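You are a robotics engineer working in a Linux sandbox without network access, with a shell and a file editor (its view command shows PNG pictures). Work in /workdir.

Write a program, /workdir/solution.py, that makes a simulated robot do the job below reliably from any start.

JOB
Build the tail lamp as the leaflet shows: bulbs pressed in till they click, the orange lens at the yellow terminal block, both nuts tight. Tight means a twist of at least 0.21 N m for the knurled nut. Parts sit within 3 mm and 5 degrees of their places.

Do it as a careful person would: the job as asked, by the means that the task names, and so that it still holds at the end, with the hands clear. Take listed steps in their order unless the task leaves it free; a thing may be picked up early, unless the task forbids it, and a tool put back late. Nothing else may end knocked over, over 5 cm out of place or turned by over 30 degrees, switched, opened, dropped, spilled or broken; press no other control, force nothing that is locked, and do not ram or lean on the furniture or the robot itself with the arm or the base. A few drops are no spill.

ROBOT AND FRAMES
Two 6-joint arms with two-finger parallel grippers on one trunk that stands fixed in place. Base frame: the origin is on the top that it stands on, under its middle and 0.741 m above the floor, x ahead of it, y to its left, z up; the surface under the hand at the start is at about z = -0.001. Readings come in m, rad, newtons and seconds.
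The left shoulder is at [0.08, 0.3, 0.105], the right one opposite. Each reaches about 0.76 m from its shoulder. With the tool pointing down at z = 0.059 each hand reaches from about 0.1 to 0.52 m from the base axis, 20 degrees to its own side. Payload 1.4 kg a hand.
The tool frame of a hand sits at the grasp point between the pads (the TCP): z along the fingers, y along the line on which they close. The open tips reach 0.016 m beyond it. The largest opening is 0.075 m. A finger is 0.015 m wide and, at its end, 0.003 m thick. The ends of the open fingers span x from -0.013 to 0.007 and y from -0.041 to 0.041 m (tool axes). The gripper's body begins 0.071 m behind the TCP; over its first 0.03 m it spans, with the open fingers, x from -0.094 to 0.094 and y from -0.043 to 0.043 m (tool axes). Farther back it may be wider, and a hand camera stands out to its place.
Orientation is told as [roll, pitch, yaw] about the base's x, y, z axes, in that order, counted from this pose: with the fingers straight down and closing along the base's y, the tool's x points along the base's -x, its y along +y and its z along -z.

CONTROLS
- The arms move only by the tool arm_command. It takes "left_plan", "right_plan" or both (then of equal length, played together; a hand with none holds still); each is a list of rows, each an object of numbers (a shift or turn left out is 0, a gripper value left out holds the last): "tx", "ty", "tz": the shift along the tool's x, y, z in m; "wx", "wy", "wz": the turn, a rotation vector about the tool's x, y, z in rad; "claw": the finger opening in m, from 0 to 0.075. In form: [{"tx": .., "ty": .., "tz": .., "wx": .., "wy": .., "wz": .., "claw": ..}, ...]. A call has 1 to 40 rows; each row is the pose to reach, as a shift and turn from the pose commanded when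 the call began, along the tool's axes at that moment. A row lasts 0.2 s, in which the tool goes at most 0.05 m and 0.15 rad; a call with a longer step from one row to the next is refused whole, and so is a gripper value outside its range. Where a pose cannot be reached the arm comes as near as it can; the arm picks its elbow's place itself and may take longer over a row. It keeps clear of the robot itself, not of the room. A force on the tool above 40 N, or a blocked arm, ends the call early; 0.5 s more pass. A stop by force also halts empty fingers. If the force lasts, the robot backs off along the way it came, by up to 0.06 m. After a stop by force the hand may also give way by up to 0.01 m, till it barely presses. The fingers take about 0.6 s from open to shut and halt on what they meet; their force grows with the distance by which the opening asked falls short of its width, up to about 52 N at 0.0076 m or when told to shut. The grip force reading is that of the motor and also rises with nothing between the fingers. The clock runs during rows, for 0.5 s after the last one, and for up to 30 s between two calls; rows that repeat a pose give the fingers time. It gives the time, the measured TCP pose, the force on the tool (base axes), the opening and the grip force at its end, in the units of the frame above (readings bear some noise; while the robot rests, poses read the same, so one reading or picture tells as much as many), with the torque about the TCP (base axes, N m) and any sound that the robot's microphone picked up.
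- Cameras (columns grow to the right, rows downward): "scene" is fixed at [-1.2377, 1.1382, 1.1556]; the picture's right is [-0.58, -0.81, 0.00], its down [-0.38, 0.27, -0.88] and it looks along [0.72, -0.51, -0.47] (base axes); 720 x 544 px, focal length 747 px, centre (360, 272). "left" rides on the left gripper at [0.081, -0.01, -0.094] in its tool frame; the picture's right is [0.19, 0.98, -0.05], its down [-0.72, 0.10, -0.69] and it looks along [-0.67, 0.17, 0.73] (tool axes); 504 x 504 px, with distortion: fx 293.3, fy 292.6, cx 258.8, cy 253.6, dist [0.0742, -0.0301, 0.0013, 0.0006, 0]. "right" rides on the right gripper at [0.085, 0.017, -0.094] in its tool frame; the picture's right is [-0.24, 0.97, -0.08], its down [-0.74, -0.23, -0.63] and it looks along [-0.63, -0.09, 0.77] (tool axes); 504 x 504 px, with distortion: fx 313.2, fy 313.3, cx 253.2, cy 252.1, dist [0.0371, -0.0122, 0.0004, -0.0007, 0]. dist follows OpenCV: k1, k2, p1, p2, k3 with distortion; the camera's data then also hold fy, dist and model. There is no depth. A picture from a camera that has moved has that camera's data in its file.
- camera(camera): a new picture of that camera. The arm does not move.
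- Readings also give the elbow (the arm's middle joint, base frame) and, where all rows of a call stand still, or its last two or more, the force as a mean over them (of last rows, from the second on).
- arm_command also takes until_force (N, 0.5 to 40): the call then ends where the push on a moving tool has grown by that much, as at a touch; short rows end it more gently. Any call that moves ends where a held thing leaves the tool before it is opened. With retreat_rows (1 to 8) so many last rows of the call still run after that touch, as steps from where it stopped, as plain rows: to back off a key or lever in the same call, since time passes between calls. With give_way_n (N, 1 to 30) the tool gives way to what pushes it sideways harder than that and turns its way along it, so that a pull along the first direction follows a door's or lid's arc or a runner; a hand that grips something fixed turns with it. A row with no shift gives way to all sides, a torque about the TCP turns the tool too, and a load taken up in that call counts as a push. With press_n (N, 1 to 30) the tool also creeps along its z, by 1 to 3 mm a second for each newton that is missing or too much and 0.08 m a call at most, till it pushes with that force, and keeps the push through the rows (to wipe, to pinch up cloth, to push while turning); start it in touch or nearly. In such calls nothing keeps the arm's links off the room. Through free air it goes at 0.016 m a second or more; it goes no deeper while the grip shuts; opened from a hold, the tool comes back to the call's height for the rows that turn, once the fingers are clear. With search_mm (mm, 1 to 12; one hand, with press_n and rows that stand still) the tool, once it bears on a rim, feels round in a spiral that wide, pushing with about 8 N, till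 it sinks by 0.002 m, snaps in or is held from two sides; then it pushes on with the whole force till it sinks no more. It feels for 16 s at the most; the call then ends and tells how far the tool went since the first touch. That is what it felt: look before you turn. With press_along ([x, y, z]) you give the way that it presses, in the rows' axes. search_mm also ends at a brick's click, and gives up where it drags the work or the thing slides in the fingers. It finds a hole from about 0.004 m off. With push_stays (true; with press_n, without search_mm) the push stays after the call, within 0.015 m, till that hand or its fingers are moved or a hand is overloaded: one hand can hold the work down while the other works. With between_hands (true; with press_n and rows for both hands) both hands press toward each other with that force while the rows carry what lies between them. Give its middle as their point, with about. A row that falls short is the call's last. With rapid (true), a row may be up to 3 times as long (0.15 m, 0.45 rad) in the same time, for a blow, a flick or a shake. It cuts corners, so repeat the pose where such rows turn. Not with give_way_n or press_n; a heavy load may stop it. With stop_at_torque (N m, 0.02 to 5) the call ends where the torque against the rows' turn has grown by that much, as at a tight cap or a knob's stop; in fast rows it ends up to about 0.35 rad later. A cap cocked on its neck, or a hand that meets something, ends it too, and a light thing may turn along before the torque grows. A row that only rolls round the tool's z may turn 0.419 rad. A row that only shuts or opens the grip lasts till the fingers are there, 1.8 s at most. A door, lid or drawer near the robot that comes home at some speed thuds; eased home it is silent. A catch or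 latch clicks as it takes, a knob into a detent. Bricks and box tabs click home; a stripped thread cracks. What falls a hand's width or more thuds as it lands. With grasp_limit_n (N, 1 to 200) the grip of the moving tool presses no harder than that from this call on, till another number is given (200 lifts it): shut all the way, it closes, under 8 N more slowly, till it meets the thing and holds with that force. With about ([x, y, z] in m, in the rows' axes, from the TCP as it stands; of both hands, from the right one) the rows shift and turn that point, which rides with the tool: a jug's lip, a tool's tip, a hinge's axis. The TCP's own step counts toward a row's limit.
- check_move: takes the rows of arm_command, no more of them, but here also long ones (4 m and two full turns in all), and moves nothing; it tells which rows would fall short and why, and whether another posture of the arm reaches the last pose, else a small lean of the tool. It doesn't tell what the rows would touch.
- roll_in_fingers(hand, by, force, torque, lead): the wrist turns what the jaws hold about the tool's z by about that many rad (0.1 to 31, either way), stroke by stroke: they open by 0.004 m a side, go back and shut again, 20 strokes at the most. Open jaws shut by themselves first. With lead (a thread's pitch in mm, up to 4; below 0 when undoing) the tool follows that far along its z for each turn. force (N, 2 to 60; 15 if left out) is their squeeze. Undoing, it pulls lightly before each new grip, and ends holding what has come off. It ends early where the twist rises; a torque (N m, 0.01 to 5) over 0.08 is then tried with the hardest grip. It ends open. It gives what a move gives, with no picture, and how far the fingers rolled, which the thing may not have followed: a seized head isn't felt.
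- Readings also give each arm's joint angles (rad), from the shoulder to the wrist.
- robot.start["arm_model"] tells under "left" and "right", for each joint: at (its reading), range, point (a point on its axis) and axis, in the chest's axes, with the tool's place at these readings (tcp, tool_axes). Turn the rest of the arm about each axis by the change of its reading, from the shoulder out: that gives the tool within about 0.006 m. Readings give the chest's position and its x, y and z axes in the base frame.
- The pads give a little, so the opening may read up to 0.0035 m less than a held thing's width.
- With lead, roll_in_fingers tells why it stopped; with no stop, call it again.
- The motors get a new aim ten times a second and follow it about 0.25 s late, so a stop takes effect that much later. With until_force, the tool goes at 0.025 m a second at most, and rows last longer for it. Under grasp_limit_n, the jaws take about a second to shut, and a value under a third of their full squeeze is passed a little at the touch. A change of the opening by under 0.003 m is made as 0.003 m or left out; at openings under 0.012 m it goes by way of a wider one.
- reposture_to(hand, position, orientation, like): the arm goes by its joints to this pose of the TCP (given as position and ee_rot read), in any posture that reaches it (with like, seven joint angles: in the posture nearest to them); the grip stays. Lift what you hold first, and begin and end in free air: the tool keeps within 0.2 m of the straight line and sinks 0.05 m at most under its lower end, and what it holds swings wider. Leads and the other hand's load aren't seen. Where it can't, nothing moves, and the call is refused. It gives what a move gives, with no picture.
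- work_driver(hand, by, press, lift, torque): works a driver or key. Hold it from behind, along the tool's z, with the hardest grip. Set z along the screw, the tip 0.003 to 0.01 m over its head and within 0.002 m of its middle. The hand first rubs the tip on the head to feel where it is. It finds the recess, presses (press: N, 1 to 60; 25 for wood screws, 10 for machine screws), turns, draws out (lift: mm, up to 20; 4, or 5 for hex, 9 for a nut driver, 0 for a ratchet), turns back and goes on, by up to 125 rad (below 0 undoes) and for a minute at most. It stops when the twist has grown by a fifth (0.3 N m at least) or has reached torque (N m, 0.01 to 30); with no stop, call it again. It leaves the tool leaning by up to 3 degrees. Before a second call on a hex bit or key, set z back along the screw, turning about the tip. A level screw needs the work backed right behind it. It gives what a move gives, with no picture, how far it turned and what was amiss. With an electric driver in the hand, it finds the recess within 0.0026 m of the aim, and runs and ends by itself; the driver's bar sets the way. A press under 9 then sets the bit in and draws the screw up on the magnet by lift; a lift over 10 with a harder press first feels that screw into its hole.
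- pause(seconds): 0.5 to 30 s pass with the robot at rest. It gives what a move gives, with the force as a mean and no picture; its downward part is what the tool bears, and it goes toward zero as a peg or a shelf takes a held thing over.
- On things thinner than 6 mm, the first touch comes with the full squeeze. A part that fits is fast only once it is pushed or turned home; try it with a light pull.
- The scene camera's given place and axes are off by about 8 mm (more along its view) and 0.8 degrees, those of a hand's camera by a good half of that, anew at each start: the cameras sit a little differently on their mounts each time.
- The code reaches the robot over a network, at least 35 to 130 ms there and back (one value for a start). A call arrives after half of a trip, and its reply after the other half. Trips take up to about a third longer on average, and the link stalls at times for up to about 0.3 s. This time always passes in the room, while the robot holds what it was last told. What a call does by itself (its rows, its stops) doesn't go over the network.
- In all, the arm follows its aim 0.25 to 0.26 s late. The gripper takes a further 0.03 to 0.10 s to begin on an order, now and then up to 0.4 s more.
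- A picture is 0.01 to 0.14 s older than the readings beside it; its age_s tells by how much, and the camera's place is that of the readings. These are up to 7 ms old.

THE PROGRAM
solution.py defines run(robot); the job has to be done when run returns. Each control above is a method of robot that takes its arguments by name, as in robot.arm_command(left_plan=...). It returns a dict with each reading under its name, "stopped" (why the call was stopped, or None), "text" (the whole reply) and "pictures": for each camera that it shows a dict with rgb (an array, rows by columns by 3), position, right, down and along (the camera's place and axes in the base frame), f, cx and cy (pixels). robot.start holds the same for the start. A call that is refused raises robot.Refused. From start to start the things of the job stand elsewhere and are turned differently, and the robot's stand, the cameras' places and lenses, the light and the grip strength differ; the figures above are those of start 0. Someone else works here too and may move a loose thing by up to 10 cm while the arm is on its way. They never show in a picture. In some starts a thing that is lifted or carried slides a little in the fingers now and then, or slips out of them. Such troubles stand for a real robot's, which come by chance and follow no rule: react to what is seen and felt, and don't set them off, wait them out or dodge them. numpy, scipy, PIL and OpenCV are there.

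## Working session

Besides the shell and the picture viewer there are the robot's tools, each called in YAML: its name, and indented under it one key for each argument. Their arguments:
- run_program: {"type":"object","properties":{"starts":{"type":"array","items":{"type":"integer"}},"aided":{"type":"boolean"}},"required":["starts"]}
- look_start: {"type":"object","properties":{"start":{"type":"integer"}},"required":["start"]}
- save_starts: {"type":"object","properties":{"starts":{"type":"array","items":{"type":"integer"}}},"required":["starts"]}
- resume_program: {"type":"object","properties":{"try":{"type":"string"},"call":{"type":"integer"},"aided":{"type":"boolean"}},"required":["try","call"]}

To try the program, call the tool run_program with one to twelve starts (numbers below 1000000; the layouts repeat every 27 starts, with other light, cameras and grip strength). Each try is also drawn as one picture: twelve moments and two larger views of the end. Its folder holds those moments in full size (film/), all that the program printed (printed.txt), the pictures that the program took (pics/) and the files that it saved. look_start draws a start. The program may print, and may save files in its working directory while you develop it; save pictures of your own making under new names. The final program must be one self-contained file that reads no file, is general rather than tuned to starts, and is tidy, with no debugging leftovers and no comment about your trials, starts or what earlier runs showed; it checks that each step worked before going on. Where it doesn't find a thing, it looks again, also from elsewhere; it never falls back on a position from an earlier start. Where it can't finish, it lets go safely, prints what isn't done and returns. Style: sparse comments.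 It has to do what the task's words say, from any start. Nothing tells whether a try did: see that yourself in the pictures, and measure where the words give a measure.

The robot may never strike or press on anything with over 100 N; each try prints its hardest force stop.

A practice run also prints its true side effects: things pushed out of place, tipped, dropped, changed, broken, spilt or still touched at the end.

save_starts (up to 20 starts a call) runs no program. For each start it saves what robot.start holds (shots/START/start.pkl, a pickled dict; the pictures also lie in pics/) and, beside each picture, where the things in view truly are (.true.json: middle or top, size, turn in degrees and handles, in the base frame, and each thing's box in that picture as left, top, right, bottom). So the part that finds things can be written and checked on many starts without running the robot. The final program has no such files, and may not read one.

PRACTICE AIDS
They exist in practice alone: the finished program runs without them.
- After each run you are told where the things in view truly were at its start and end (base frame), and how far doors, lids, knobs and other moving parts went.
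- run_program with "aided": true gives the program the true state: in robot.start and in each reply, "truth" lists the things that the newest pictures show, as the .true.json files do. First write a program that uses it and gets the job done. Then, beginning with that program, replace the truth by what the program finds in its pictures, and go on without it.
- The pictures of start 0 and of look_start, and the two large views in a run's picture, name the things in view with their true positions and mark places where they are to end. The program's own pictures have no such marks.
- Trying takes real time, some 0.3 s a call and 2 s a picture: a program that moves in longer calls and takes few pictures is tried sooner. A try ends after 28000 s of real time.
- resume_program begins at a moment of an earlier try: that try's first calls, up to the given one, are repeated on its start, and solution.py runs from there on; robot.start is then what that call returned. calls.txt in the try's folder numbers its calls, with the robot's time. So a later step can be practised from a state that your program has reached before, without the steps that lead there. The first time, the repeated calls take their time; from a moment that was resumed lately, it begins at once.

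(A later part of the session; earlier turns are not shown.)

View /workdir/v/a.jpg

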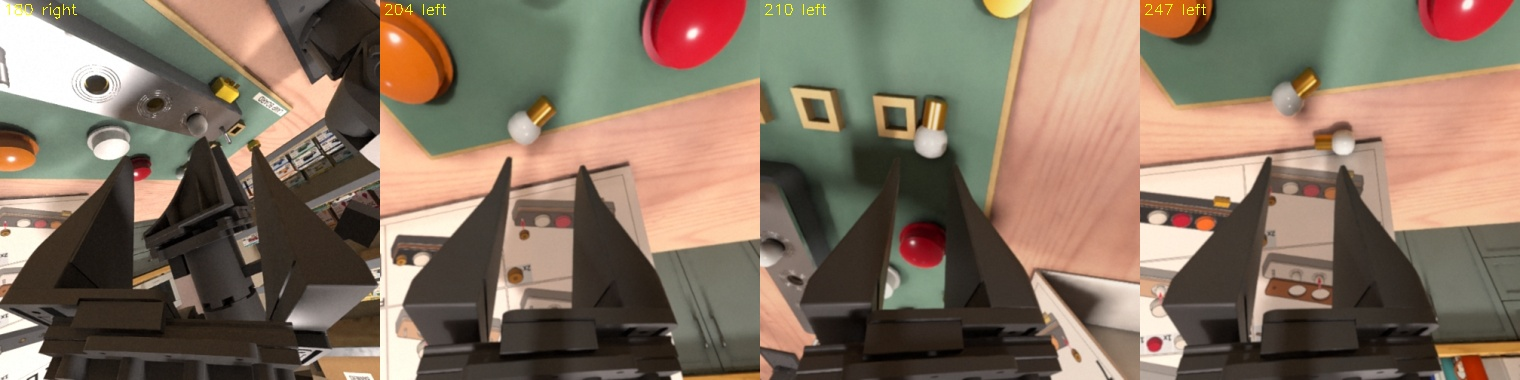

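```bash
cd /workdir && ls && wc -l src/*.py && cat src/a_geom.py src/b_shapes.py
```

```text
__pycache__
build.sh
crop.py
crop2.py
dev
ed.py
lg
lint.py
mont.py
pic.py
pics
runs
shots
show_truth.py
sm
smoke.py
solution.py
src
src_038
start0
summ.py
tag
v
  109 src/a_geom.py
  257 src/b_shapes.py
  264 src/c_arm.py
  322 src/d_vision.py
  384 src/e_cell.py
  173 src/f_survey.py
  200 src/g_hands.py
  280 src/h_job.py
 1989 total
"""Builds the tail lamp: reflector, bulbs, gasket, lenses, bezel, nuts.

The arms first calibrate themselves against the housing. From then on every part is located by
fitting its outline to the hand cameras' pictures: where it lies, in the hand, and in its seat.
"""
import itertools

import cv2
import numpy as np
from numpy.linalg import inv, norm
from scipy.linalg import block_diag
from scipy.optimize import least_squares
from scipy.spatial.transform import Rotation

cv2.setNumThreads(1)
RNG = np.random.default_rng(0)
MM = 0.001
X, Y, Z = np.eye(3)
FINGERS_DOWN = np.diag([-1.0, 1.0, -1.0])


class Setback(Exception):
    """A step went wrong in a way that another attempt may mend."""


class Lost(Setback):
    """A part is not where, or not as, it was thought to be."""

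    def __init__(self, thing, how):
        super().__init__(f'the {thing.name} {how}')
        self.thing = thing


# ---------------------------------------------------------------- geometry

def turn(v):
    return Rotation.from_rotvec(v).as_matrix()


def about(axis, angle):
    return turn(np.multiply.outer(angle, axis))


def turn_of(R):
    return Rotation.from_matrix(R[..., :3, :3]).as_rotvec()


def unit(v):
    return v / (norm(v, axis=-1, keepdims=True) + 1e-12)


def between(a, b):
    return np.arccos(np.clip((unit(a) * unit(b)).sum(-1), -1, 1))


def swing(a, b):
    """The shortest turn that takes direction a to direction b."""
    return turn(unit(np.cross(a, b + 1e-7 * (X + Y))) * np.asarray(between(a, b))[..., None])


def pose(p=np.zeros(3), R=np.eye(3)):
    p = np.asarray(p, float)
    T = np.zeros(np.broadcast_shapes(p.shape[:-1], R.shape[:-2]) + (4, 4))
    T[..., :3, :3], T[..., :3, 3], T[..., 3, 3] = R, p, 1
    return T


def put(T, P):
    P = np.asarray(P, float)
    if P.ndim == 1:
        return T[..., :3, :3] @ P + T[..., :3, 3]
    return P @ np.swapaxes(T[..., :3, :3], -1, -2) + T[..., None, :3, 3]


def twist(x, pivot):
    """The motion that shifts the pivot by x[:3] and turns about it by x[3:]."""
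    R = turn(x[..., 3:])
    return pose(pivot + x[..., :3] - R @ pivot, R)


def twist_of(T, pivot):
    return np.concatenate([put(T, pivot) - pivot, turn_of(T)], -1)


def shifted(T, d):
    return pose(d) @ T


def line(A, B, step=0.01):
    """Poses on the straight way from A to B, without A."""
    x = twist_of(B @ inv(A), A[:3, 3])
    n = int(max(norm(x[:3]), 0.2 * norm(x[3:])) / step) + 1
    return twist(np.outer(np.arange(1, n + 1) / n, x), A[:3, 3]) @ A


def grid(*axes):
    return np.stack(np.meshgrid(*axes, indexing='ij'), -1).reshape(-1, len(axes))


def ring(r, z, n=8):
    a = np.arange(n) * 2 * np.pi / n
    return np.c_[r * np.cos(a), r * np.sin(a), np.full(n, z)]


def to_segment(P, a, b):
    u = np.clip(((P - a) * (b - a)).sum(-1) / ((b - a) ** 2).sum(-1), 0, 1)
    return norm(P - a - u[..., None] * (b - a), axis=-1)


# ---------------------------------------------------------------- shapes, in mm at nominal size

def circle(centre, r):
    a = np.linspace(0, 2 * np.pi, int(10 + 1.1 * r), endpoint=False)
    N = np.c_[np.cos(a), np.sin(a), 0 * a]
    return np.asarray(centre) + r * N, N


def along_rim(N):
    return N[:, [1, 0, 2]] * [-1, 1, 0]


def stroke(a, b, n):
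    a, b = np.array(a, float), np.array(b, float)
    return a + np.outer((np.arange(n) + 0.5) / n, b - a), np.tile(unit(b - a), (n, 1))


def joined(pieces):
    return tuple(np.concatenate(column) for column in zip(*pieces))


def span(start, step, low, high):
    step = np.where(np.abs(step) < 1e-9, 1e-9, step)
    a, b = (low - start) / step, (high - start) / step
    return np.minimum(a, b), np.maximum(a, b)


def chord(start, step, r):
    a, b = (step ** 2).sum(-1) + 1e-12, step @ start
    root = np.sqrt(np.maximum(b * b - a * (start @ start - r * r), 0))
    return (-b - root) / a, (-b + root) / a


def overlap(*spans):
    """Where rays from the eye (0) to their points (1) are inside all of the spans."""
    low, high = np.max([s[0] for s in spans], 0), np.min([s[1] for s in spans], 0)
    return np.maximum(low, 0), np.minimum(high, 1)


def outside(a, b):
    return np.hypot(np.maximum(a, 0), np.maximum(b, 0)) + np.minimum(np.maximum(a, b), 0)


class Drum:
    def __init__(self, r, z0, z1, x=0.0, rims=(0, 1), bore=0.0):
        self.r, self.z, self.c, self.rims, self.bore = r, (z0, z1), np.array([x, 0.0]), rims, bore

    def edges(self, eye):
        d = eye[:2] - self.c
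        half = np.arccos(min(1, self.r / (norm(d) + 1e-9)))
        pieces = []
        for a in np.arctan2(d[1], d[0]) + np.array([-half, half]):
            x, y = self.c + self.r * np.array([np.cos(a), np.sin(a)])
            count = int((self.z[1] - self.z[0]) * norm(d) / norm(eye - [*self.c, self.z[0]]) / 2) if half else 0
            pieces.append(stroke((x, y, self.z[0]), (x, y, self.z[1]), count))
        for end in self.rims:
            for r in filter(None, (self.r, self.bore)):
                P, N = circle([*self.c, self.z[end]], r)
                pieces.append((P, along_rim(N)))
        return joined(pieces)

    def hides(self, eye, P):
        d = P - eye
        low, high = overlap(chord(eye[:2] - self.c, d[:, :2], self.r - 0.2),
                            span(eye[2], d[:, 2], self.z[0] + 0.2, self.z[1] - 0.2))
        return low < high

    def distance(self, P):
        return outside(norm(P[..., :2] - self.c, axis=-1) - self.r,
                       np.maximum(self.z[0] - P[..., 2], P[..., 2] - self.z[1]))


class Ball:
    """A sphere or the cap of one above a floor; with some fullness its outline is that of a barrel."""

    def __init__(self, r, z, floor=-np.inf, fullness=0.0):
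        self.r, self.c, self.floor, self.fullness = r, z * Z, floor, fullness

    def edges(self, eye):
        e = eye - self.c
        k = min(self.r / norm(e), 0.99)
        R, N = swing(Z, e), circle(0 * Z, 2 * self.r)[1]
        n = (N * np.sqrt(1 - k * k) + k * Z) @ R.T
        parts = np.c_[norm(n[:, :2], axis=1), np.abs(n[:, 2])] + 1e-9
        power = 2 - self.fullness
        gain = (parts / norm(parts, power, axis=1, keepdims=True)) ** (power - 1) / parts
        P = self.c + self.r * n * gain[:, [0, 0, 1]]
        keep = P[:, 2] > self.floor
        return P[keep], (along_rim(N) @ R.T)[keep]

    def hides(self, eye, P):
        d = P - eye
        low, high = overlap(chord(eye - self.c, d, self.r - 0.2), span(eye[2], d[:, 2], self.floor + 0.2, 1e9))
        return low < high

    def distance(self, P):
        return np.maximum(norm(P - self.c, axis=-1) - self.r, self.floor - P[..., 2])


class Slab:
    """A flat block with rounded corners and holes along its middle line. Lips are holes that show no wall."""

    def __init__(self, a, b, z0, z1, corner=0.5, at=(0, 0), holes=(), lips=(), rims=(0, 1), step=7.0):
        self.half, self.z, self.corner, self.c = np.array([a, b]), (z0, z1), corner, np.array(at, float)
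        self.holes, self.lips, self.rims = holes, lips, rims
        pieces = []
        for sign in (1, -1):
            for p, q in (((a - corner, b, 0), (corner - a, b, 0)), ((a, corner - b, 0), (a, b - corner, 0))):
                length = norm(np.subtract(p, q))
                P, T = stroke(sign * np.array(p), sign * np.array(q), int(length / step + min(length / 8, 4)) + 1)
                pieces.append((P, -along_rim(T)))
        if corner > 4:
            N = circle(0 * Z, 2)[1] @ about(Z, np.pi / 12)
            pieces.append((np.sign(N) * [a - corner, b - corner, 0] + corner * N, N))
        for x, r in (*holes, *lips):
            P, N = circle(x * X, r)
            pieces.append((P, -N))
        P, self.N = joined(pieces)
        self.wall = (z1 - z0) * (np.arange(len(P), 0, -1) > sum(len(circle(Z, r)[0]) for _, r in lips))
        self.P = P + [*at, 0]

    def edges(self, eye):
        ray = eye - self.P - self.z[1] * Z
        wall_px = 290 * self.wall * (ray * self.N).sum(1) / (ray ** 2).sum(1)
        pieces = [(self.P[:0], self.N[:0])]
        for end in self.rims:
            facing = (eye[2] > self.z[end]) == bool(end)
            keep = (wall_px > 1.8) | (facing & (wall_px < 0.9))
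            pieces.append((self.P[keep] + self.z[end] * Z, along_rim(self.N[keep])))
        return joined(pieces)

    def hides(self, eye, P):
        d = P - eye
        inner = self.half - 0.3 * self.corner - 0.2
        low, high = overlap(*(span(eye[i] - self.c[i], d[:, i], -inner[i], inner[i]) for i in (0, 1)),
                            span(eye[2], d[:, 2], self.z[0] + 0.1, self.z[1] - 0.1))
        hidden = low < high
        ends = eye[:2] - self.c + np.stack([low, high])[..., None] * d[:, :2]
        for x, r in self.holes:
            hidden &= (norm(ends - [x, 0], axis=-1) > r + 0.2).any(0)
        for x, r in self.lips:
            hidden &= norm(ends[0] - [x, 0], axis=-1) > r + 0.2
        return hidden

    def distance(self, P):
        q = np.abs(P[..., :2] - self.c) - self.half + self.corner
        return outside(outside(q[..., 0], q[..., 1]) - self.corner,
                       np.maximum(self.z[0] - P[..., 2], P[..., 2] - self.z[1]))


SOCKETS, STUDS = (-56.0, 0.0, 56.0), (-112.0, 112.0)
DECK, STUD_TOP, BOARD = 25.0, 55.0, 8.0
GLASS, GLASS_R = 25.7, 11.0
LEAFLET_LEAN = np.radians(60)
BLOCK = np.array([-82.5, -38.0, 20.0])
STUD_HOLES = [(x, 3.25) for x in STUDS]
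SHAPES = {
    'housing': [Slab(131, 30, 0, DECK, 8.4, holes=[(x, 7.45) for x in SOCKETS], rims=(1,))]
               + [Drum(2.85, DECK, STUD_TOP - 1.5, x, rims=()) for x in STUDS],
    'block': [Slab(16.5, 8, 3, BLOCK[2], at=BLOCK[:2], rims=()), Slab(13, 3, 9, 12, at=(BLOCK[0], -49), rims=())],
    'board': [Slab(204.3, 124.3, 0, 0.3, rims=(1,), step=9), Slab(210, 130, -BOARD, 0, rims=())],
    'holders': [Slab(13.5, 13.5, 0, 9, at=(-110, y), rims=()) for y in (-55, 0, 55)],
    'leaflet': [Slab(a, b, -3, 0, at=(0, y), rims=(1,), step=20)
                for a, b, y in ((210, 151, 151), (67.5, 132, 142), (204, 44, 142))],
    'reflector': [Slab(128, 28, 0, 4, 8.5, holes=STUD_HOLES + [(x, 9) for x in SOCKETS])],
    'gasket': [Slab(128, 28, 0, 6, 8.5, holes=STUD_HOLES + [(x, 21) for x in SOCKETS])],
    'bezel': [Slab(128, 28, 0, 5, 8.5, holes=STUD_HOLES, lips=[(x, r) for x in SOCKETS for r in (21.7, 24.2)])],
    'lens': [Drum(20.3, 0, 6.5, rims=(0,)), Drum(24.5, 6.5, 9), Drum(20.5, 9, 22), Ball(38, -10, 22)],
    'bulb': [Drum(7, 0, 16, rims=(0,)), Ball(GLASS_R, GLASS, fullness=0.2)],
    'glass': [Ball(GLASS_R, 0)],
    'nut': [Drum(8, 0, 5.5, rims=(0,)), Drum(13, 5.5, 16, bore=2.8)],
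}
MIDDLE_AND_REACH = {'housing': (20, 140), 'block': (20, 115), 'board': (0, 250), 'holders': (0, 145),
                    'leaflet': (0, 380), 'reflector': (2, 132), 'gasket': (3, 132), 'bezel': (2, 132),
                    'lens': (14, 27), 'bulb': (GLASS, 27), 'glass': (0, 12), 'nut': (10, 16)}
PLATES = ('reflector', 'gasket', 'bezel')
LOAD_BALLS = {'lens': np.array([(x, y, 12, 14) for x in (-9, 9) for y in (-9, 9)]), 'nut': np.array([(0, 0, 8, 15)]),
              'bulb': np.array([(0, 0, GLASS, GLASS_R), (0, 0, 6, 9)]),
              **dict.fromkeys(PLATES, np.array([(x, y, 3, 7 + abs(x) / 20) for x in range(-120, 121, 20)
                                                for y in (-22, 0, 22)]))}
WEIGHT = {'reflector': 1.6, 'bezel': 0.7, 'gasket': 0.2}  # N


class Thing:
    def __init__(self, kind, T, k, name=None):
        self.kind, self.k, self.name, self.shape = kind, k, name or kind, SHAPES[kind]
        self.carrier, self.relative, self.seat = None, T, None

    @property
    def T(self):
        return self.carrier.T @ self.relative if self.carrier else self.relative

    @T.setter
    def T(self, T):
        self.relative = inv(self.carrier.T) @ T if self.carrier else T

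    def ride(self, carrier):
        """From now on the thing moves with the carrier, or by itself if that is None."""
        self.carrier, self.T = carrier, self.T
        return self

    def at(self, P):
        return put(self.T, np.asarray(P) * self.k)

    def local(self, P):
        return (P - self.T[:3, 3]) @ self.T[:3, :3] / self.k

    @property
    def pivot(self):
        return self.at(MIDDLE_AND_REACH[self.kind][0] * Z)

    @property
    def reach(self):
        return MIDDLE_AND_REACH[self.kind][1] * self.k

    @property
    def axis(self):
        return self.T[:3, 2]

    def hides(self, eye, P):
        eye, P = self.local(eye), self.local(P)
        return np.any([part.hides(eye, P) for part in self.shape], 0)

    def edges(self, eye):
        P, tangent = joined([part.edges(self.local(eye)) for part in self.shape])
        P = self.at(P)
        seen = ~self.hides(eye, P)
        return P[seen], tangent[seen] @ self.T[:3, :3].T

    def distance(self, P):
        P = self.local(P)
        return self.k * np.min([part.distance(P) for part in self.shape], 0)


# The hand, in mm in the tool's frame; a finger's y counts outward from its pad.
TIP = 0.016
FINGER_SECTIONS = [(16.5, -5, 3), (-6, -23, 6.5), (-30, -50, 17), (-44, -76, 24), (-51, -93, 29), (-63, -93, 29)]
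FINGER_BALLS = np.array(
    [(x, 1.5, 14.5, 1.6) for x in (5.5, 1.5, -3)] + [(x, 2, 9, 2.2) for x in (5, -1, -7)]
    + [(x, 2.5, 2, 2.7) for x in (4.5, -4, -12.5)] + [(x, 3, -7, 3.5) for x in (4, -8, -20)]
    + [(x, 5.5, -19, 6) for x in (2, -13, -28)] + [(x, 9, -35, 10) for x in (-2, -23, -44)]
    + [(x, y, -56, 8) for x in (0, -30, -60, -86) for y in (6, 21)])
BODY_BALLS = np.array([(x, y, -75, 13) for x in (-4, -40, -76) for y in (-31, 0, 31)]
                      + [(-44, 0, z, 33) for z in (-105, -135, -170)] + [(10, 0, -121, 12), (45, 0, -116, 14)])


def hand_balls(gap):
    fingers = [(FINGER_BALLS * MM + [0, gap / 2, 0, 0]) * [1, side, 1, 1] for side in (1, -1)]
    return np.vstack(fingers + [BODY_BALLS * MM])


def hand_hulls(gap):
    rings = [grid((7.3, x), (0, y), (z,)) * MM + gap / 2 * Y for z, x, y in FINGER_SECTIONS]
    hulls = [np.vstack(pair) * [1, side, 1] for pair in zip(rings, rings[1:]) for side in (1, -1)]
    return hulls + [grid((11, -90), (-48, 48), (-60, -87)) * MM]
```

```bash
cd /workdir && cat src/c_arm.py src/e_cell.py
```

```text
# ---------------------------------------------------------------- one arm

class Arm:
    """Kinematics and motion. Joint angles are as the motors read them; poses are the calibrated ones."""
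    JOINTS = [0, 1, 3, 4, 5, 6]
    SQUARE = np.array([0, 0, 1, 1, 1, 0]) * np.pi / 2
    ELBOW_NEARLY_STRAIGHT = 0.42
    STIFFNESS = np.array([80, 80, 80, 10, 10, 10])  # N m per rad
    DRAG = np.array([4.5, 3.5, 2.8, 5.5, 7, 6.5]) * 1e-3  # rad
    DRAG_UNDER_WEIGHT = np.array([0, 1.06, 1.1, 2.1, 8.3, 0]) * 1e-3  # rad per N m
    SCATTER = 0.002
    SAG = np.array([0, 0.7, 1.5, 4.1, 5.5, 0]) * 1e-3  # rad per N m that the motors don't see
    PLAY_UNDER_WEIGHT = np.array([0, 4.5, 0, 1.9, 2.6, 0]) * 1e-3
    PLAY = np.array([2.8, 0.7, 0.2, 0.4, 0.9, 1.0]) * 1e-3

    def __init__(self, robot, side):
        self.robot, self.side = robot, side
        start = robot.start
        model = start['arm_model'][side]
        self.limits = np.array(model['range'])[self.JOINTS]
        self.limits[2, 0] = self.ELBOW_NEARLY_STRAIGHT
        self.measure_links(model, np.array(start['chest position']))
        self.read(start)
        self.aim, self.play, self.bias = self.q.copy(), np.zeros(6), np.zeros(6)
        self.mount = inv(self.reading) @ View(start['pictures'][side]).T
        self.stand, self.offset, self.trim = np.eye(4), np.zeros(6), np.eye(4)
        self.mask_margin = 14
        self.held = self.grip = None
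        self.clicked = self.placed = False
        self.unsure, self.ahead = 0.0, []

    def measure_links(self, model, chest):
        T, points, axes = np.eye(4), [], []
        for j, angle in zip(self.JOINTS, self.SQUARE):
            point, axis = model['point'][j] + chest, unit(np.array(model['axis'][j]))
            points.append(put(T, point))
            axes.append(T[:3, :3] @ axis)
            T = T @ twist(np.r_[0, 0, 0, axis * (angle - model['at'][j])], point)
        self.points, self.axes = np.array(points), np.round(axes)
        self.home = pose(put(T, model['tcp'] + chest), FINGERS_DOWN)
        self.points[4] = self.points[5] = [points[5][0], points[5][1], points[4][2]]
        self.base = self.points[0] * [1, 1, 0]

    def links(self, q):
        T, frames = np.eye(4), []
        for j in range(6):
            R = about(self.axes[j], q[..., j] - self.SQUARE[j])
            T = T @ pose(self.points[j] - R @ self.points[j], R)
            frames.append(T)
        return frames

    def forward(self, q):
        return self.links(q)[5] @ self.home

    def jacobian(self, q, point):
        frames = self.links(q)
        axes = np.array([T[:3, :3] @ a for T, a in zip(frames, self.axes)])
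        points = np.array([put(T, p) for T, p in zip(frames, self.points)])
        return np.vstack([np.cross(axes, point - points).T, axes.T])

    def inverse(self, T):
        M = T @ inv(self.home)
        shoulder, elbow, wrist, hub = (complex(p[0], -p[2]) for p in self.points[1:5] - self.base)
        w = put(M, self.points[4]) - self.base
        heading = np.arctan2(w[..., 1], w[..., 0])
        R = about(Z, -heading) @ M[..., :3, :3]
        pitch = np.arctan2(R[..., 0, 2], R[..., 2, 2])
        goal = np.hypot(w[..., 0], w[..., 1]) - 1j * w[..., 2] - (hub - wrist) * np.exp(1j * pitch) - shoulder
        upper, fore = elbow - shoulder, wrist - elbow
        cosine = (abs(goal) ** 2 - abs(upper) ** 2 - abs(fore) ** 2) / (2 * abs(upper * fore))
        bend = np.arccos(np.clip(cosine, -1, 1)) - np.angle(fore / upper)
        lean = np.angle(goal / (upper + fore * np.exp(1j * bend)))
        angles = [heading, lean, bend, pitch - lean - bend, -np.arcsin(np.clip(R[..., 1, 2], -1, 1)),
                  np.arctan2(R[..., 1, 0], R[..., 1, 1])]
        return np.stack(angles, -1) * self.axes.sum(1) + self.SQUARE

    def weight(self, q):
        frames = self.links(q)
        P = [put(T, p) for T, p in zip(frames, self.points)]
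        masses = [(0, P[0]), (1.3, (P[1] + P[2]) / 2), (1.0, (P[2] + P[3]) / 2), (0.45, (P[3] + P[4]) / 2),
                  (0.4, P[5]), (0.8, put(frames[5] @ self.home, [-0.04, 0, -0.1]))]
        moments = [np.cross(sum(m * (at - P[j]) for m, at in masses[j:]), -9.81 * Z) for j in range(6)]
        return np.stack([(T[..., :3, :3] @ a * M).sum(-1) for T, a, M in zip(frames, self.axes, moments)], -1)

    def friction(self, q):
        """How far each joint trails its aim."""
        return self.DRAG + self.DRAG_UNDER_WEIGHT * np.abs(self.weight(q))

    def burden(self, q):
        """How far the joints' aims have to lead to bear what is held."""
        if self.held is None:
            return np.zeros(6)
        J = self.jacobian(q + self.offset, (self.tool_at(q) @ self.grip)[:3, 3])
        return J[2] * WEIGHT.get(self.held.kind, 0) / self.STIFFNESS

    def sag(self, q):
        torque = self.weight(q)
        return self.SAG * torque + self.PLAY_UNDER_WEIGHT * np.tanh(torque / 0.1)

    def tool_at(self, q):
        return self.trim @ self.stand @ self.forward(q + self.offset + self.sag(q))

    def joints_for(self, T):
        q = self.inverse(inv(self.trim @ self.stand) @ T) - self.offset
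        return q - self.sag(q)

    @property
    def tool(self):
        return self.tool_at(self.q + self.play)

    def leeway(self, q):
        """The least room that a joint has to its end."""
        return np.minimum(q - self.limits[:, 0], self.limits[:, 1] - q).min(-1)

    def feasible(self, q, margin=0.02):
        return np.clip(q, self.limits[:, 0] + margin, self.limits[:, 1] - margin)

    def balls(self, q, gap):
        """Centres and radii of balls that stand for the hand and the arm; the camera's comes first."""
        frames = [self.trim @ self.stand @ T for T in self.links(q + self.offset + self.sag(q))]
        hand = np.vstack([[*put(self.mount, -0.013 * Z), 0.019], hand_balls(gap)])
        shoulder, elbow, wrist, hub = self.points[1:5]
        steps = np.linspace(0, 1, 6)[:, None]
        arm = [put(frames[1], shoulder + steps * (elbow - shoulder)),
               put(frames[2], wrist + steps * (elbow - wrist) * X), put(frames[3], [hub + 0.06 * X, wrist + 0.04 * X])]
        centres = np.concatenate([put(frames[5] @ self.home, hand[:, :3])] + arm, -2)
        return centres, np.r_[hand[:, 3], np.full(14, 0.042)]

    def claimed(self):
        """The balls for the arm as it stands and in the postures that it is about to take."""
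        centres, radii = self.balls(np.vstack([self.q, *self.ahead]), self.gap)
        return centres.reshape(-1, 3), np.tile(radii, len(centres))

    def read(self, reply):
        value = lambda name: np.array(reply[f'{self.side}_{name}'], float)
        self.reading = pose(value('position'), Rotation.from_euler('xyz', value('ee_rot')).as_matrix() @ FINGERS_DOWN)
        self.q = self.inverse(self.reading)
        self.gap, self.force, self.moment = float(value('finger_gap')), value('contact_force'), value('moment')

    def note(self, reply):
        self.read(reply)
        self.clicked |= any(sound in str(reply.get('heard')) for sound in ('snap', 'click'))
        if self.held:
            self.held.T = self.tool @ self.grip
        return reply

    def rows(self, aims):
        relative = inv(self.forward(self.aim)) @ self.forward(np.array(aims))
        turns = turn_of(relative)
        for before, v in zip(turns, turns[1:]):
            if norm(v - before) > np.pi:
                v -= 2 * np.pi * unit(v)
        keys = ('tx', 'ty', 'tz', 'wx', 'wy', 'wz')
        return [dict(zip(keys, row)) for row in np.c_[relative[:, :3, 3], turns].round(7).tolist()]

    def command(self, rows, **options):
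        self.placed = False
        return self.note(self.robot.arm_command(**{self.side + '_plan': rows}, **options))

    def send(self, aims, claw=None, **options):
        """Runs the joint aims as rows, and tells whether all of them were carried out."""
        for first in range(0, len(aims), 40):
            part = aims[first:first + 40]
            rows = [row if claw is None else dict(row, claw=float(claw)) for row in self.rows(part)]
            reply = self.command(rows, **options)
            if reply['stopped'] or 'out of reach' in reply['text']:
                self.aim, self.unsure = self.q.copy(), 0.8
                return False
            self.aim = np.array(part[-1])
            self.play = -self.PLAY * np.tanh((self.aim - self.q) / 0.003)
        return True

    def paced(self, way, speed):
        """Joint waypoints spaced out into rows that start and end gently."""
        way = np.vstack([self.q, way])
        dense = np.vstack([np.linspace(a, b, 8, endpoint=False) for a, b in zip(way, way[1:])] + [way[-1]])
        T = self.forward(dense)
        effort = np.maximum(norm(np.diff(T[:, :3, 3], axis=0), axis=1) / (0.2 * speed),
                            norm(turn_of(inv(T[:-1]) @ T[1:]), axis=1) / 0.1)
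        effort = np.r_[0, np.cumsum(effort + 1e-9)]
        count = int(effort[-1]) + 3
        pace = np.minimum(np.minimum(np.arange(count), np.arange(count)[::-1]) + 1, 3)
        marks = np.cumsum(pace) / pace.sum() * effort[-1]
        return np.array([np.interp(marks, effort, dense[:, j]) for j in range(6)]).T

    def follow(self, way, speed=0.15, **options):
        return self.trace(self.paced(way, speed), **options)

    def trace(self, path, claw=None, free=True, **options):
        """Moves through postures, one a row, each joint's aim leading by what its friction takes."""
        lead, aims = np.zeros(6), []
        for before, q, band in zip(np.vstack([self.q, path]), path, self.friction(path)):
            lead = np.clip(lead + 2 * (q - before), -band, band)
            aims.append(q + lead + self.bias)
        slack = int(np.abs(self.aim - aims[0]).max() / 0.04)
        done = self.send(list(np.linspace(self.aim, aims[0], slack + 2)[1:-1]) + aims, claw, **options)
        if done and free:
            off = self.q + self.bias - self.aim
            off = np.where(np.abs(lead) >= band, self.q - path[-1], off - np.clip(off, -band, band))
            self.aim += self.unsure * off  # a stop leaves the commanded pose only roughly known
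            self.bias -= 0.35 * (1 - self.unsure) * off
            self.unsure /= 1 + self.unsure
        return done

    def glide(self, T, speed=0.06, **options):
        way = self.joints_for(line(self.tool, T))
        if self.leeway(way[-1]) < 0:
            raise Setback('a pose is out of reach')
        return self.follow(way, speed, **options)

    def rise(self, by):
        self.follow(self.feasible(self.joints_for(line(self.tool, shifted(self.tool, by * Z)))), 0.04)

    def press(self, force, point, torque=0 * Z, steps=3):
        """Bears on what the hand touches at the point, with a force and torque that grow to the given ones."""
        lead = self.jacobian(self.q + self.offset, point).T @ np.r_[force, torque] / self.STIFFNESS
        lead += np.clip(lead, -self.friction(self.q), self.friction(self.q))
        return self.send(np.linspace(self.aim, self.q + self.bias + lead, steps + 1)[1:])

    def relax(self):
        self.send(np.linspace(self.aim, self.q + self.bias, int(np.abs(self.aim - self.q).max() / 0.02) + 2)[1:])

    def miss(self, T, points, tolerance):
        """How far points that ride with the tool are from where T has them, in tolerances, and its Jacobian.

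        The tolerances are: sideways, in height, and in angle.
        """
        across, height, angle = tolerance
        now = put(self.tool, points)
        jacobians = [self.jacobian(self.q + self.offset, p) for p in now]
        W = np.diag(1 / np.array([across, across, height] * len(now) + [angle] * 3))
        return (W @ np.r_[(put(T, points) - now).ravel(), turn_of(T @ inv(self.tool))],
                W @ np.vstack([J[:3] for J in jacobians] + [jacobians[0][3:]]))

    def error(self, T, points, tolerance):
        return norm(self.miss(T, points, tolerance)[0].reshape(-1, 3), axis=1).max()

    def settle(self, T, points, tolerance, tries=12, free=True):
        """Nudges as few joints as will do, till the points are within the tolerance."""
        extra = np.zeros(6)
        for _ in range(tries):
            if self.error(T, points, tolerance) < 1:
                return True
            miss, J = self.miss(T, points, tolerance)
            options = []
            for use in itertools.islice(itertools.product((0, 1), repeat=6), 1, None):
                A = J * use
                step = np.linalg.solve(A.T @ A + 200 * np.eye(6), A.T @ miss)
                options.append((-((A @ step - miss) ** 2).sum() - 0.4 * ((A * self.SCATTER) ** 2).sum(), step))
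            step, before = best_of(options, 1)[0], self.q
            way = np.sign(step)
            lead = way * (self.friction(before) - 0.5 * self.SCATTER) + np.where(extra * way > 0, extra, 0)
            self.send([before + self.bias + step + lead])
            moved = self.q - before
            stuck = (way != 0) & (moved * way < 0.0008)
            extra = np.clip(np.where(stuck, extra + 0.0015 * way, 0), -0.006, 0.006)
            if free:
                self.bias -= np.where(stuck | (way == 0), 0, 0.2 * (moved - step))
        return self.error(T, points, tolerance) < 1

    def fingers(self, gap, force=200):
        self.command([dict(claw=float(np.clip(gap, 0, 0.075)))] * 2, grasp_limit_n=force)


# ---------------------------------------------------------------- the two arms among the things

def bearing(azimuth, tilt):
    return np.array([np.cos(azimuth) * np.sin(tilt), np.sin(azimuth) * np.sin(tilt), np.cos(tilt)])


class Cell:
    """Where things are, and how to move and look without touching them."""
    BLIND_FLOOR = 0.09

    def __init__(self, robot):
        self.robot = robot
        self.left, self.right = self.arms = Arm(robot, 'left'), Arm(robot, 'right')
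        self.k = MM
        self.things = []
        self.housing = self.board = self.leaflet = None
        self.floor = self.BLIND_FLOOR
        self.racks, self.last_seen, self.failed_grips = {}, {}, []

    def other(self, arm):
        return self.right if arm is self.left else self.left

    @property
    def table(self):
        return self.board.at(-BOARD * Z)[2]

    def ground(self, P):
        """The height of the table, the board or the lamp's plates under each of the points."""
        heights = np.full(len(P), self.table)
        for thing in [self.board] + [part for part in self.lamp if part.kind in ('housing', *PLATES)]:
            slab = thing.shape[thing is self.board]
            over = (np.abs(thing.local(P)[:, :2]) < slab.half).all(1)
            heights[over] = thing.at(slab.z[1] * Z)[2]
        return heights

    def add(self, kind, T, name=None):
        self.things.append(Thing(kind, T, self.k, name))
        return self.things[-1]

    def loaded_balls(self, arm, q, gap):
        centres, radii = arm.balls(q, gap)
        if arm.held is None:
            return centres, radii
        load = LOAD_BALLS[arm.held.kind] * self.k
< truncated lines 309-369 >
...turn 'fall short' not in self.robot.check_move(**{arm.side + '_plan': rows})['text']
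        except self.robot.Refused:
            return False

    def travel(self, arm, goals, gap=None):
        """Goes to the first of the postures that a clear way leads to, and returns its index."""
        arm.trim = np.eye(4)
        for index, goal in enumerate(np.reshape(goals, (-1, 6))[:6]):
            way = self.route(arm, goal, max(arm.gap, gap or 0))
            if way is not None:
                arm.bias = arm.burden(goal)
                if not arm.follow(way, 0.12 if arm.held else 0.17, claw=gap):
                    raise Setback(f'the {arm.side} arm was stopped on its way')
                return index
        raise Setback(f'the {arm.side} arm has no clear way')

    def park(self, arm):
        side = np.sign(arm.base[1])
        headings = side * np.array([0.9, 0.6, 1.2]) if arm is self.left else np.array([0.2, 0, -0.3])
        R = about(Z, headings)
        goals = arm.joints_for(pose(arm.base + R @ [0.25, 0, 0.13], R @ FINGERS_DOWN))
        if np.abs(goals - arm.q).max(1).min() > 0.1:
            self.travel(arm, goals)

    def blank_view(self, arm, picture):
        view = View(picture)
        view.arm, view.q, view.gap = arm, arm.q + arm.play, arm.gap
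        view.T = arm.tool @ arm.mount
        for hull in hand_hulls(arm.gap):
            view.blank(put(arm.tool, hull), arm.mask_margin)
        return view

    def photo(self, arm):
        picture = self.robot.camera(camera=arm.side)['pictures'][arm.side]
        view, other = self.blank_view(arm, picture), self.other(arm)
        for hull in hand_hulls(other.gap):
            view.blank(put(other.tool, hull), 4)
        for centre, r in zip(*other.balls(other.q, other.gap)):
            if r > 0.011:
                view.blank(centre + r * circle(0 * Z, 1)[1] @ swing(Z, centre - view.eye).T, 1)
        return view

    def vantages(self, arm, points, toward, distance, loose=0.3, ignore=()):
        """Postures from which the camera sees the points from about that side and distance, the best first."""
        points = np.reshape(points, (-1, 3))
        target, n = points.mean(0), 7000
        sides = unit(unit(toward) + RNG.normal(size=(n, 3)) * RNG.uniform(0.05, 0.9, (n, 1)))
        stretch, off = RNG.normal(size=n) * 0.2, RNG.normal(size=(n, 3)) * [0.2, 0.15, 0]
        rays = unit([0, -0.36, 1] + off)
        cameras = pose(target + sides * distance * np.exp(stretch)[:, None],
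                       turn(sides * RNG.uniform(-np.pi, np.pi, (n, 1))) @ swing(rays, -sides))
        q = arm.joints_for(cameras @ inv(arm.mount))
        cost = (between(sides, toward) / loose) ** 2 + (stretch / 0.2) ** 2 + (norm(off, axis=1) / 0.3) ** 2
        cost += 0.3 * ((q - arm.q) ** 2).sum(1)
        keep = np.flatnonzero(arm.leeway(q) > 0.08)
        frame = self.blank_view(arm, self.robot.start['pictures'][arm.side])
        roomy = cv2.erode(frame.free, np.ones((21, 21), np.uint8))
        cost[keep] += 12 * (1 - roomy[frame.cells(frame.lens(put(inv(cameras[keep]), points)))].mean(1))
        keep, chosen = keep[np.argsort(cost[keep])], []
        for first in range(0, len(keep), 60):
            batch = keep[first:first + 60]
            chosen += list(batch[self.clearance(arm, q[batch], arm.gap) > 0.014])
            if len(chosen) > 40:
                break
        blockers = [thing for thing in self.things if thing not in ignore]
        centres, radii = self.other(arm).claimed()
        for i in chosen[:60]:
            frame.T = cameras[i]
            past_arm = (to_segment(centres, frame.eye, points[:, None]) > radii).all(1)
            cost[i] += 8 * (1 - (past_arm & unhidden(frame, points, blockers)).mean())
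        found = q[sorted(chosen[:60], key=lambda i: cost[i])]
        if len(found) < 4 and distance < 0.36:
            aside = bearing(RNG.uniform(0, 2 * np.pi), 1.2) + unit(toward)
            return np.vstack([found, self.vantages(arm, points, aside, 1.15 * distance, loose, ignore)])
        return found

    def look(self, arm, points, toward=Z, distance=0.2, **options):
        self.travel(arm, self.vantages(arm, points, toward, distance, **options))
        return self.photo(arm)

    def camera_doubt(self, view, joints=np.eye(6) * 0.002 ** 2):
        J = view.arm.jacobian(view.q, view.eye)
        return J @ joints @ J.T + spread(0.3 * MM, 0.3 * MM, 0.001, 0.001)

    @property
    def lamp(self):
        return [thing for thing in self.things if self.housing in (thing, thing.carrier)]

    def anchor(self, views, loose={}):
        """Fits the cameras, the lamp and the loose things, which are given with their doubts, to the pictures."""
        doubts = {view: self.camera_doubt(view) * (0.02 if view.arm.placed else 1) for view in views}
        for part in self.lamp:
            if part.seat is not None:
                part.relative, doubts[part] = part.seat, spread(0.3 * MM, 0.1 * MM, 0.001, 0.002)
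        doubts.update({self.housing: spread(0.0004, 0, 0, 0.003), **loose})
        fit(list(dict.fromkeys([self.board, *self.lamp, *loose])), views, self.things, doubts, (4, 3, 2, 1.5))
        for view in views:
            arm = view.arm
            arm.trim, arm.placed = view.T @ inv(arm.tool @ arm.mount) @ arm.trim, True

    def register(self, view, landmarks, doubt):
        """Finds the camera's pose from the landmarks in its picture; returns their support and its covariance."""
        start, results = view.T, []
        for M in [np.eye(4)] + likely_motions(landmarks, [view], landmarks, doubt, view.eye):
            view.T = inv(M) @ start
            left = fit(landmarks, [view], self.things, {view: 4 * doubt})[view]
            shares, counts = np.array([support(thing, [view], self.things) for thing in landmarks]).T
            results.append(((shares - 0.25) @ counts, shares @ counts / (counts.sum() + 10), view.T, left))
        _, share, view.T, left = max(results, key=lambda result: result[0])
        return share, left


class Calibration:
    """Finds the housing and its board and, from views of them, the errors of the joints and camera mounts."""
    OFFSETS = [0.003, 0.012, 0.012, 0.04, 0.035, 0.045]
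    STAND = [0.01, 0.005, 0.003, 0.006, 0.018, 0.015]
    MOUNT = np.diag([0.003, 0.003, 0.006, 0.007, 0.007, 0.007]) ** 2

    def __init__(self, cell):
        self.cell, self.views, self.sightings = cell, [], []
        self.mounts = {}
        for arm in cell.arms:
            R = np.kron(np.eye(2), arm.mount[:3, :3])
            self.mounts[arm] = (arm.mount, R @ self.MOUNT @ R.T)
        self.x = np.zeros(41)

    def run(self):
        cell = self.cell
        self.find_housing()
        for arm in cell.arms:
            home = np.arctan2(*(arm.base - cell.housing.pivot)[1::-1])
            cell.park(cell.other(arm))
            for azimuth, tilt, distance, x, y in self.tour(arm):
                spots = cell.housing.pivot + [x, y, 0] + np.outer([-0.09, 0, 0.09], cell.housing.T[:3, 0])
                self.sight(cell.look(arm, spots, bearing(home + azimuth, tilt), distance))
            arm.mask_margin = 2
            if cell.board is None:
                self.find_board()
            self.refine()
        for arm in cell.arms:
            if sum(view.arm is arm for view, *_ in self.sightings) < 5:
                raise Setback(f'the {arm.side} arm could not be calibrated')

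    def tour(self, arm):
        if arm is self.cell.left:
            return [(0, 0.4, 0.25, 0, 0), (1.3, 0.5, 0.25, 0, 0), (-1.3, 0.4, 0.27, 0, 0.03), (0.5, 0.8, 0.2, 0.04, 0),
                    (0.6, 0.4, 0.3, 0.08, 0.14), (-1.5, 0.8, 0.2, 0, 0), (1.8, 0.8, 0.22, 0, 0.05),
                    (0, 0, 0.18, 0, -0.03), (2.0, 0.4, 0.27, 0.06, 0.15), (-0.7, 0.5, 0.28, 0.05, 0.12)]
        return [(0, 0.5, 0.27, 0, 0), (0.8, 0.7, 0.26, 0, 0), (-0.8, 0.7, 0.26, 0.02, 0), (0, 1.0, 0.3, 0.03, 0),
                (0, 0.3, 0.2, 0, -0.06), (0.6, 1.0, 0.22, 0, -0.03), (-0.7, 1.0, 0.22, 0.02, -0.03),
                (0.1, 0.75, 0.36, 0.04, -0.03), (-1.4, 0.4, 0.24, 0.03, -0.05), (1.4, 0.4, 0.24, 0.03, -0.05)]

    def find_housing(self):
        cell = self.cell
        housing = Thing('housing', np.eye(4), MM)
        for x, y in ((0.26, 0.17), (0.3, 0.3), (0.28, 0.05), (0.38, 0.17), (0.25, 0.42), (0.2, 0.15)):
            view = cell.look(cell.left, grid((x - 0.05, x + 0.05), (y - 0.15, y, y + 0.15), (0.02,)), Z, 0.3)
            places = grid(x + np.arange(-0.12, 0.12, 0.005), y + np.arange(-0.14, 0.14, 0.005), (0.003,))
            guesses = []
            for yaw in np.radians(np.arange(-130, -49, 4)):
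                housing.T = pose(R=about(Z, yaw))
                scores = sweep(housing, places, [view], [], 4, tile=0.3)
                guesses += [(scores[i], pose(places[i], about(Z, yaw))) for i in peaks(places, scores, 0.025, 3)]
            doubt, starts = spread(0.008, 0.018, 0.04, 0.03), []
            for housing.T in best_of(guesses, 8):
                starts += [M @ housing.T for M in likely_motions([housing], [view], [], doubt, housing.pivot, count=2)]
            if best_fit(housing, starts, [view], [], doubt) > 0.6 and support(housing, [view], [])[1] > 120:
                cell.housing = housing
                cell.things.append(housing)
                self.origin = pose(housing.T[:3, 3], about(Z, np.arctan2(housing.T[1, 0], housing.T[0, 0])))
                cell.leaflet = cell.add('leaflet', self.origin @ pose([0.05, 0.235, -0.01], about(X, LEAFLET_LEAN)))
                self.views.append(view)
                self.record(view)
                return self.solve()
        raise Setback('the housing was not found')

    def find_board(self):
        cell = self.cell
        views = [view for view, *_ in self.sightings]
        board, mat, guesses = Thing('board', cell.housing.T, cell.k), SHAPES['board'][0], []
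        places = cell.housing.at(grid(np.arange(-120, 120, 4), np.arange(-120, 120, 4), (0,)))
        for yaw in np.radians(np.arange(-9, 10, 3)):
            poses, scores = pose(places, about(Z, yaw) @ cell.housing.T[:3, :3]), 0
            inner, outer = (put(poses, (mat.P + d * mat.N)[::3] * cell.k) for d in (-6, 6))
            for view in views:
                a, b = (greenness(view.image[view.cells(view.project(P))]) for P in (inner, outer))
                scores = scores + (np.clip(a - b, -0.2, 0.2) * view.sees(outer) * view.sees(inner)).sum(1)
            guesses.append((scores.max(), poses[scores.argmax()]))
        board.T = max(guesses, key=lambda guess: guess[0])[1]
        for view in self.views:
            view.T = view.arm.tool_at(view.q) @ view.arm.mount
        doubts = {board: spread(0.005, 0, 0, 0.03), **dict.fromkeys(self.views, spread(0.003, 0.003, 0.012, 0.012))}
        fit([cell.housing, board], self.views, cell.things, doubts, (9, 7, 5, 3, 2))
        if support(board, views, cell.things)[0] < 0.4:
            raise Setback('the board was not found')
        cell.board = board
        cell.things.append(board)

    @property
    def landmarks(self):
        return [thing for thing in (self.cell.housing, self.cell.board) if thing]

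    def sight(self, view):
        self.views.append(view)
        q = view.q + view.arm.sag(view.q)
        poses = np.array([self.seen_from_housing(x, view.arm, q) for x in self.x + 1e-5 * np.eye(len(self.x))])
        poses[:, :3, 3] *= self.cell.k
        J = twist_of(self.cell.housing.T @ poses @ inv(view.T), view.eye).T / 1e-5
        doubt = 2 * J @ self.covariance @ J.T + 4 * self.cell.camera_doubt(view)
        self.cell.register(view, self.landmarks, doubt)
        self.record(view)
        self.solve()

    def record(self, view):
        cell = self.cell
        share, count = support(cell.housing, [view], cell.things)
        if share < 0.55 or count < (30 if cell.board else 80):
            return
        left = fit(self.landmarks, [view], cell.things, {view: spread(0.02, 0.02, 0.1, 0.1)}, (2, 1.5))[view]
        relative = inv(cell.housing.T) @ view.T
        relative[:3, 3] /= cell.k
        doubt = left + cell.camera_doubt(view, np.eye(6) * 0.0012 ** 2)
        self.sightings.append((view, view.q + view.arm.sag(view.q), relative, inv(np.linalg.cholesky(doubt))))

    def unpack(self, x):
        housing = twist(np.r_[x[:3], 0, 0, x[3]], self.origin[:3, 3]) @ self.origin
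        return housing, MM * (1 + x[4]), dict(zip(self.cell.arms, x[5:].reshape(2, 3, 6)))

    def chain(self, arm, errors):
        mount = self.mounts[arm][0]
        return twist(errors[0], arm.base), errors[1], twist(errors[2], mount[:3, 3]) @ mount

    def seen_from_housing(self, x, arm, q):
        housing, k, errors = self.unpack(x)
        stand, offset, mount = self.chain(arm, errors[arm])
        relative = inv(housing) @ stand @ arm.forward(q + offset) @ mount
        relative[:3, 3] /= k
        return relative

    def misfit(self, x):
        housing, k, errors = self.unpack(x)
        terms = [x[:4] / 0.1, [(housing[2, 3] - 0.004) / 0.015, x[4] / 0.05]]
        for arm, error in errors.items():
            stand, offset, mount = self.chain(arm, error)
            terms += [error[0] / self.STAND, error[1] / self.OFFSETS,
                      np.linalg.solve(np.linalg.cholesky(self.mounts[arm][1]), error[2])]
            own = [sighting[1:] for sighting in self.sightings if sighting[0].arm is arm]
            if own:
                q, relative, white = map(np.array, zip(*own))
                relative[:, :3, 3] *= k
                seen, expected = housing @ relative, stand @ arm.forward(q + offset) @ mount
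                miss = np.einsum('nij,nj->ni', white, np.c_[(seen - expected)[:, :3, 3], turn_of(seen @ inv(expected))])
                terms.append((miss / (1 + (miss ** 2).sum(1, keepdims=True) / 25) ** 0.35).ravel())
        return np.concatenate(terms)

    def solve(self):
        cell = self.cell
        result = least_squares(self.misfit, self.x, x_scale=0.01, max_nfev=25, ftol=1e-4)
        self.x, self.covariance = result.x, inv(result.jac.T @ result.jac)
        housing, k, errors = self.unpack(self.x)
        if cell.board:
            relative = inv(cell.housing.T) @ cell.board.T
            cell.board.T, cell.board.k = housing @ pose(relative[:3, 3] * k / cell.k, relative[:3, :3]), k
        cell.housing.T, cell.housing.k, cell.k = housing, k, k
        for arm in cell.arms:
            arm.stand, arm.offset, arm.mount = self.chain(arm, errors[arm])

    def refine(self):
        cell = self.cell
        for _ in range(2):
            for view in self.views:
                view.T = view.arm.tool_at(view.q) @ view.arm.mount
            doubts = {view: spread(0.005, 0.005, 0.02, 0.02) for view in self.views}
            fit(self.landmarks, self.views, cell.things, {cell.board: spread(0.003, 0, 0, 0.01), **doubts})
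            self.sightings = []
            for view in self.views:
                self.record(view)
            self.solve()
```

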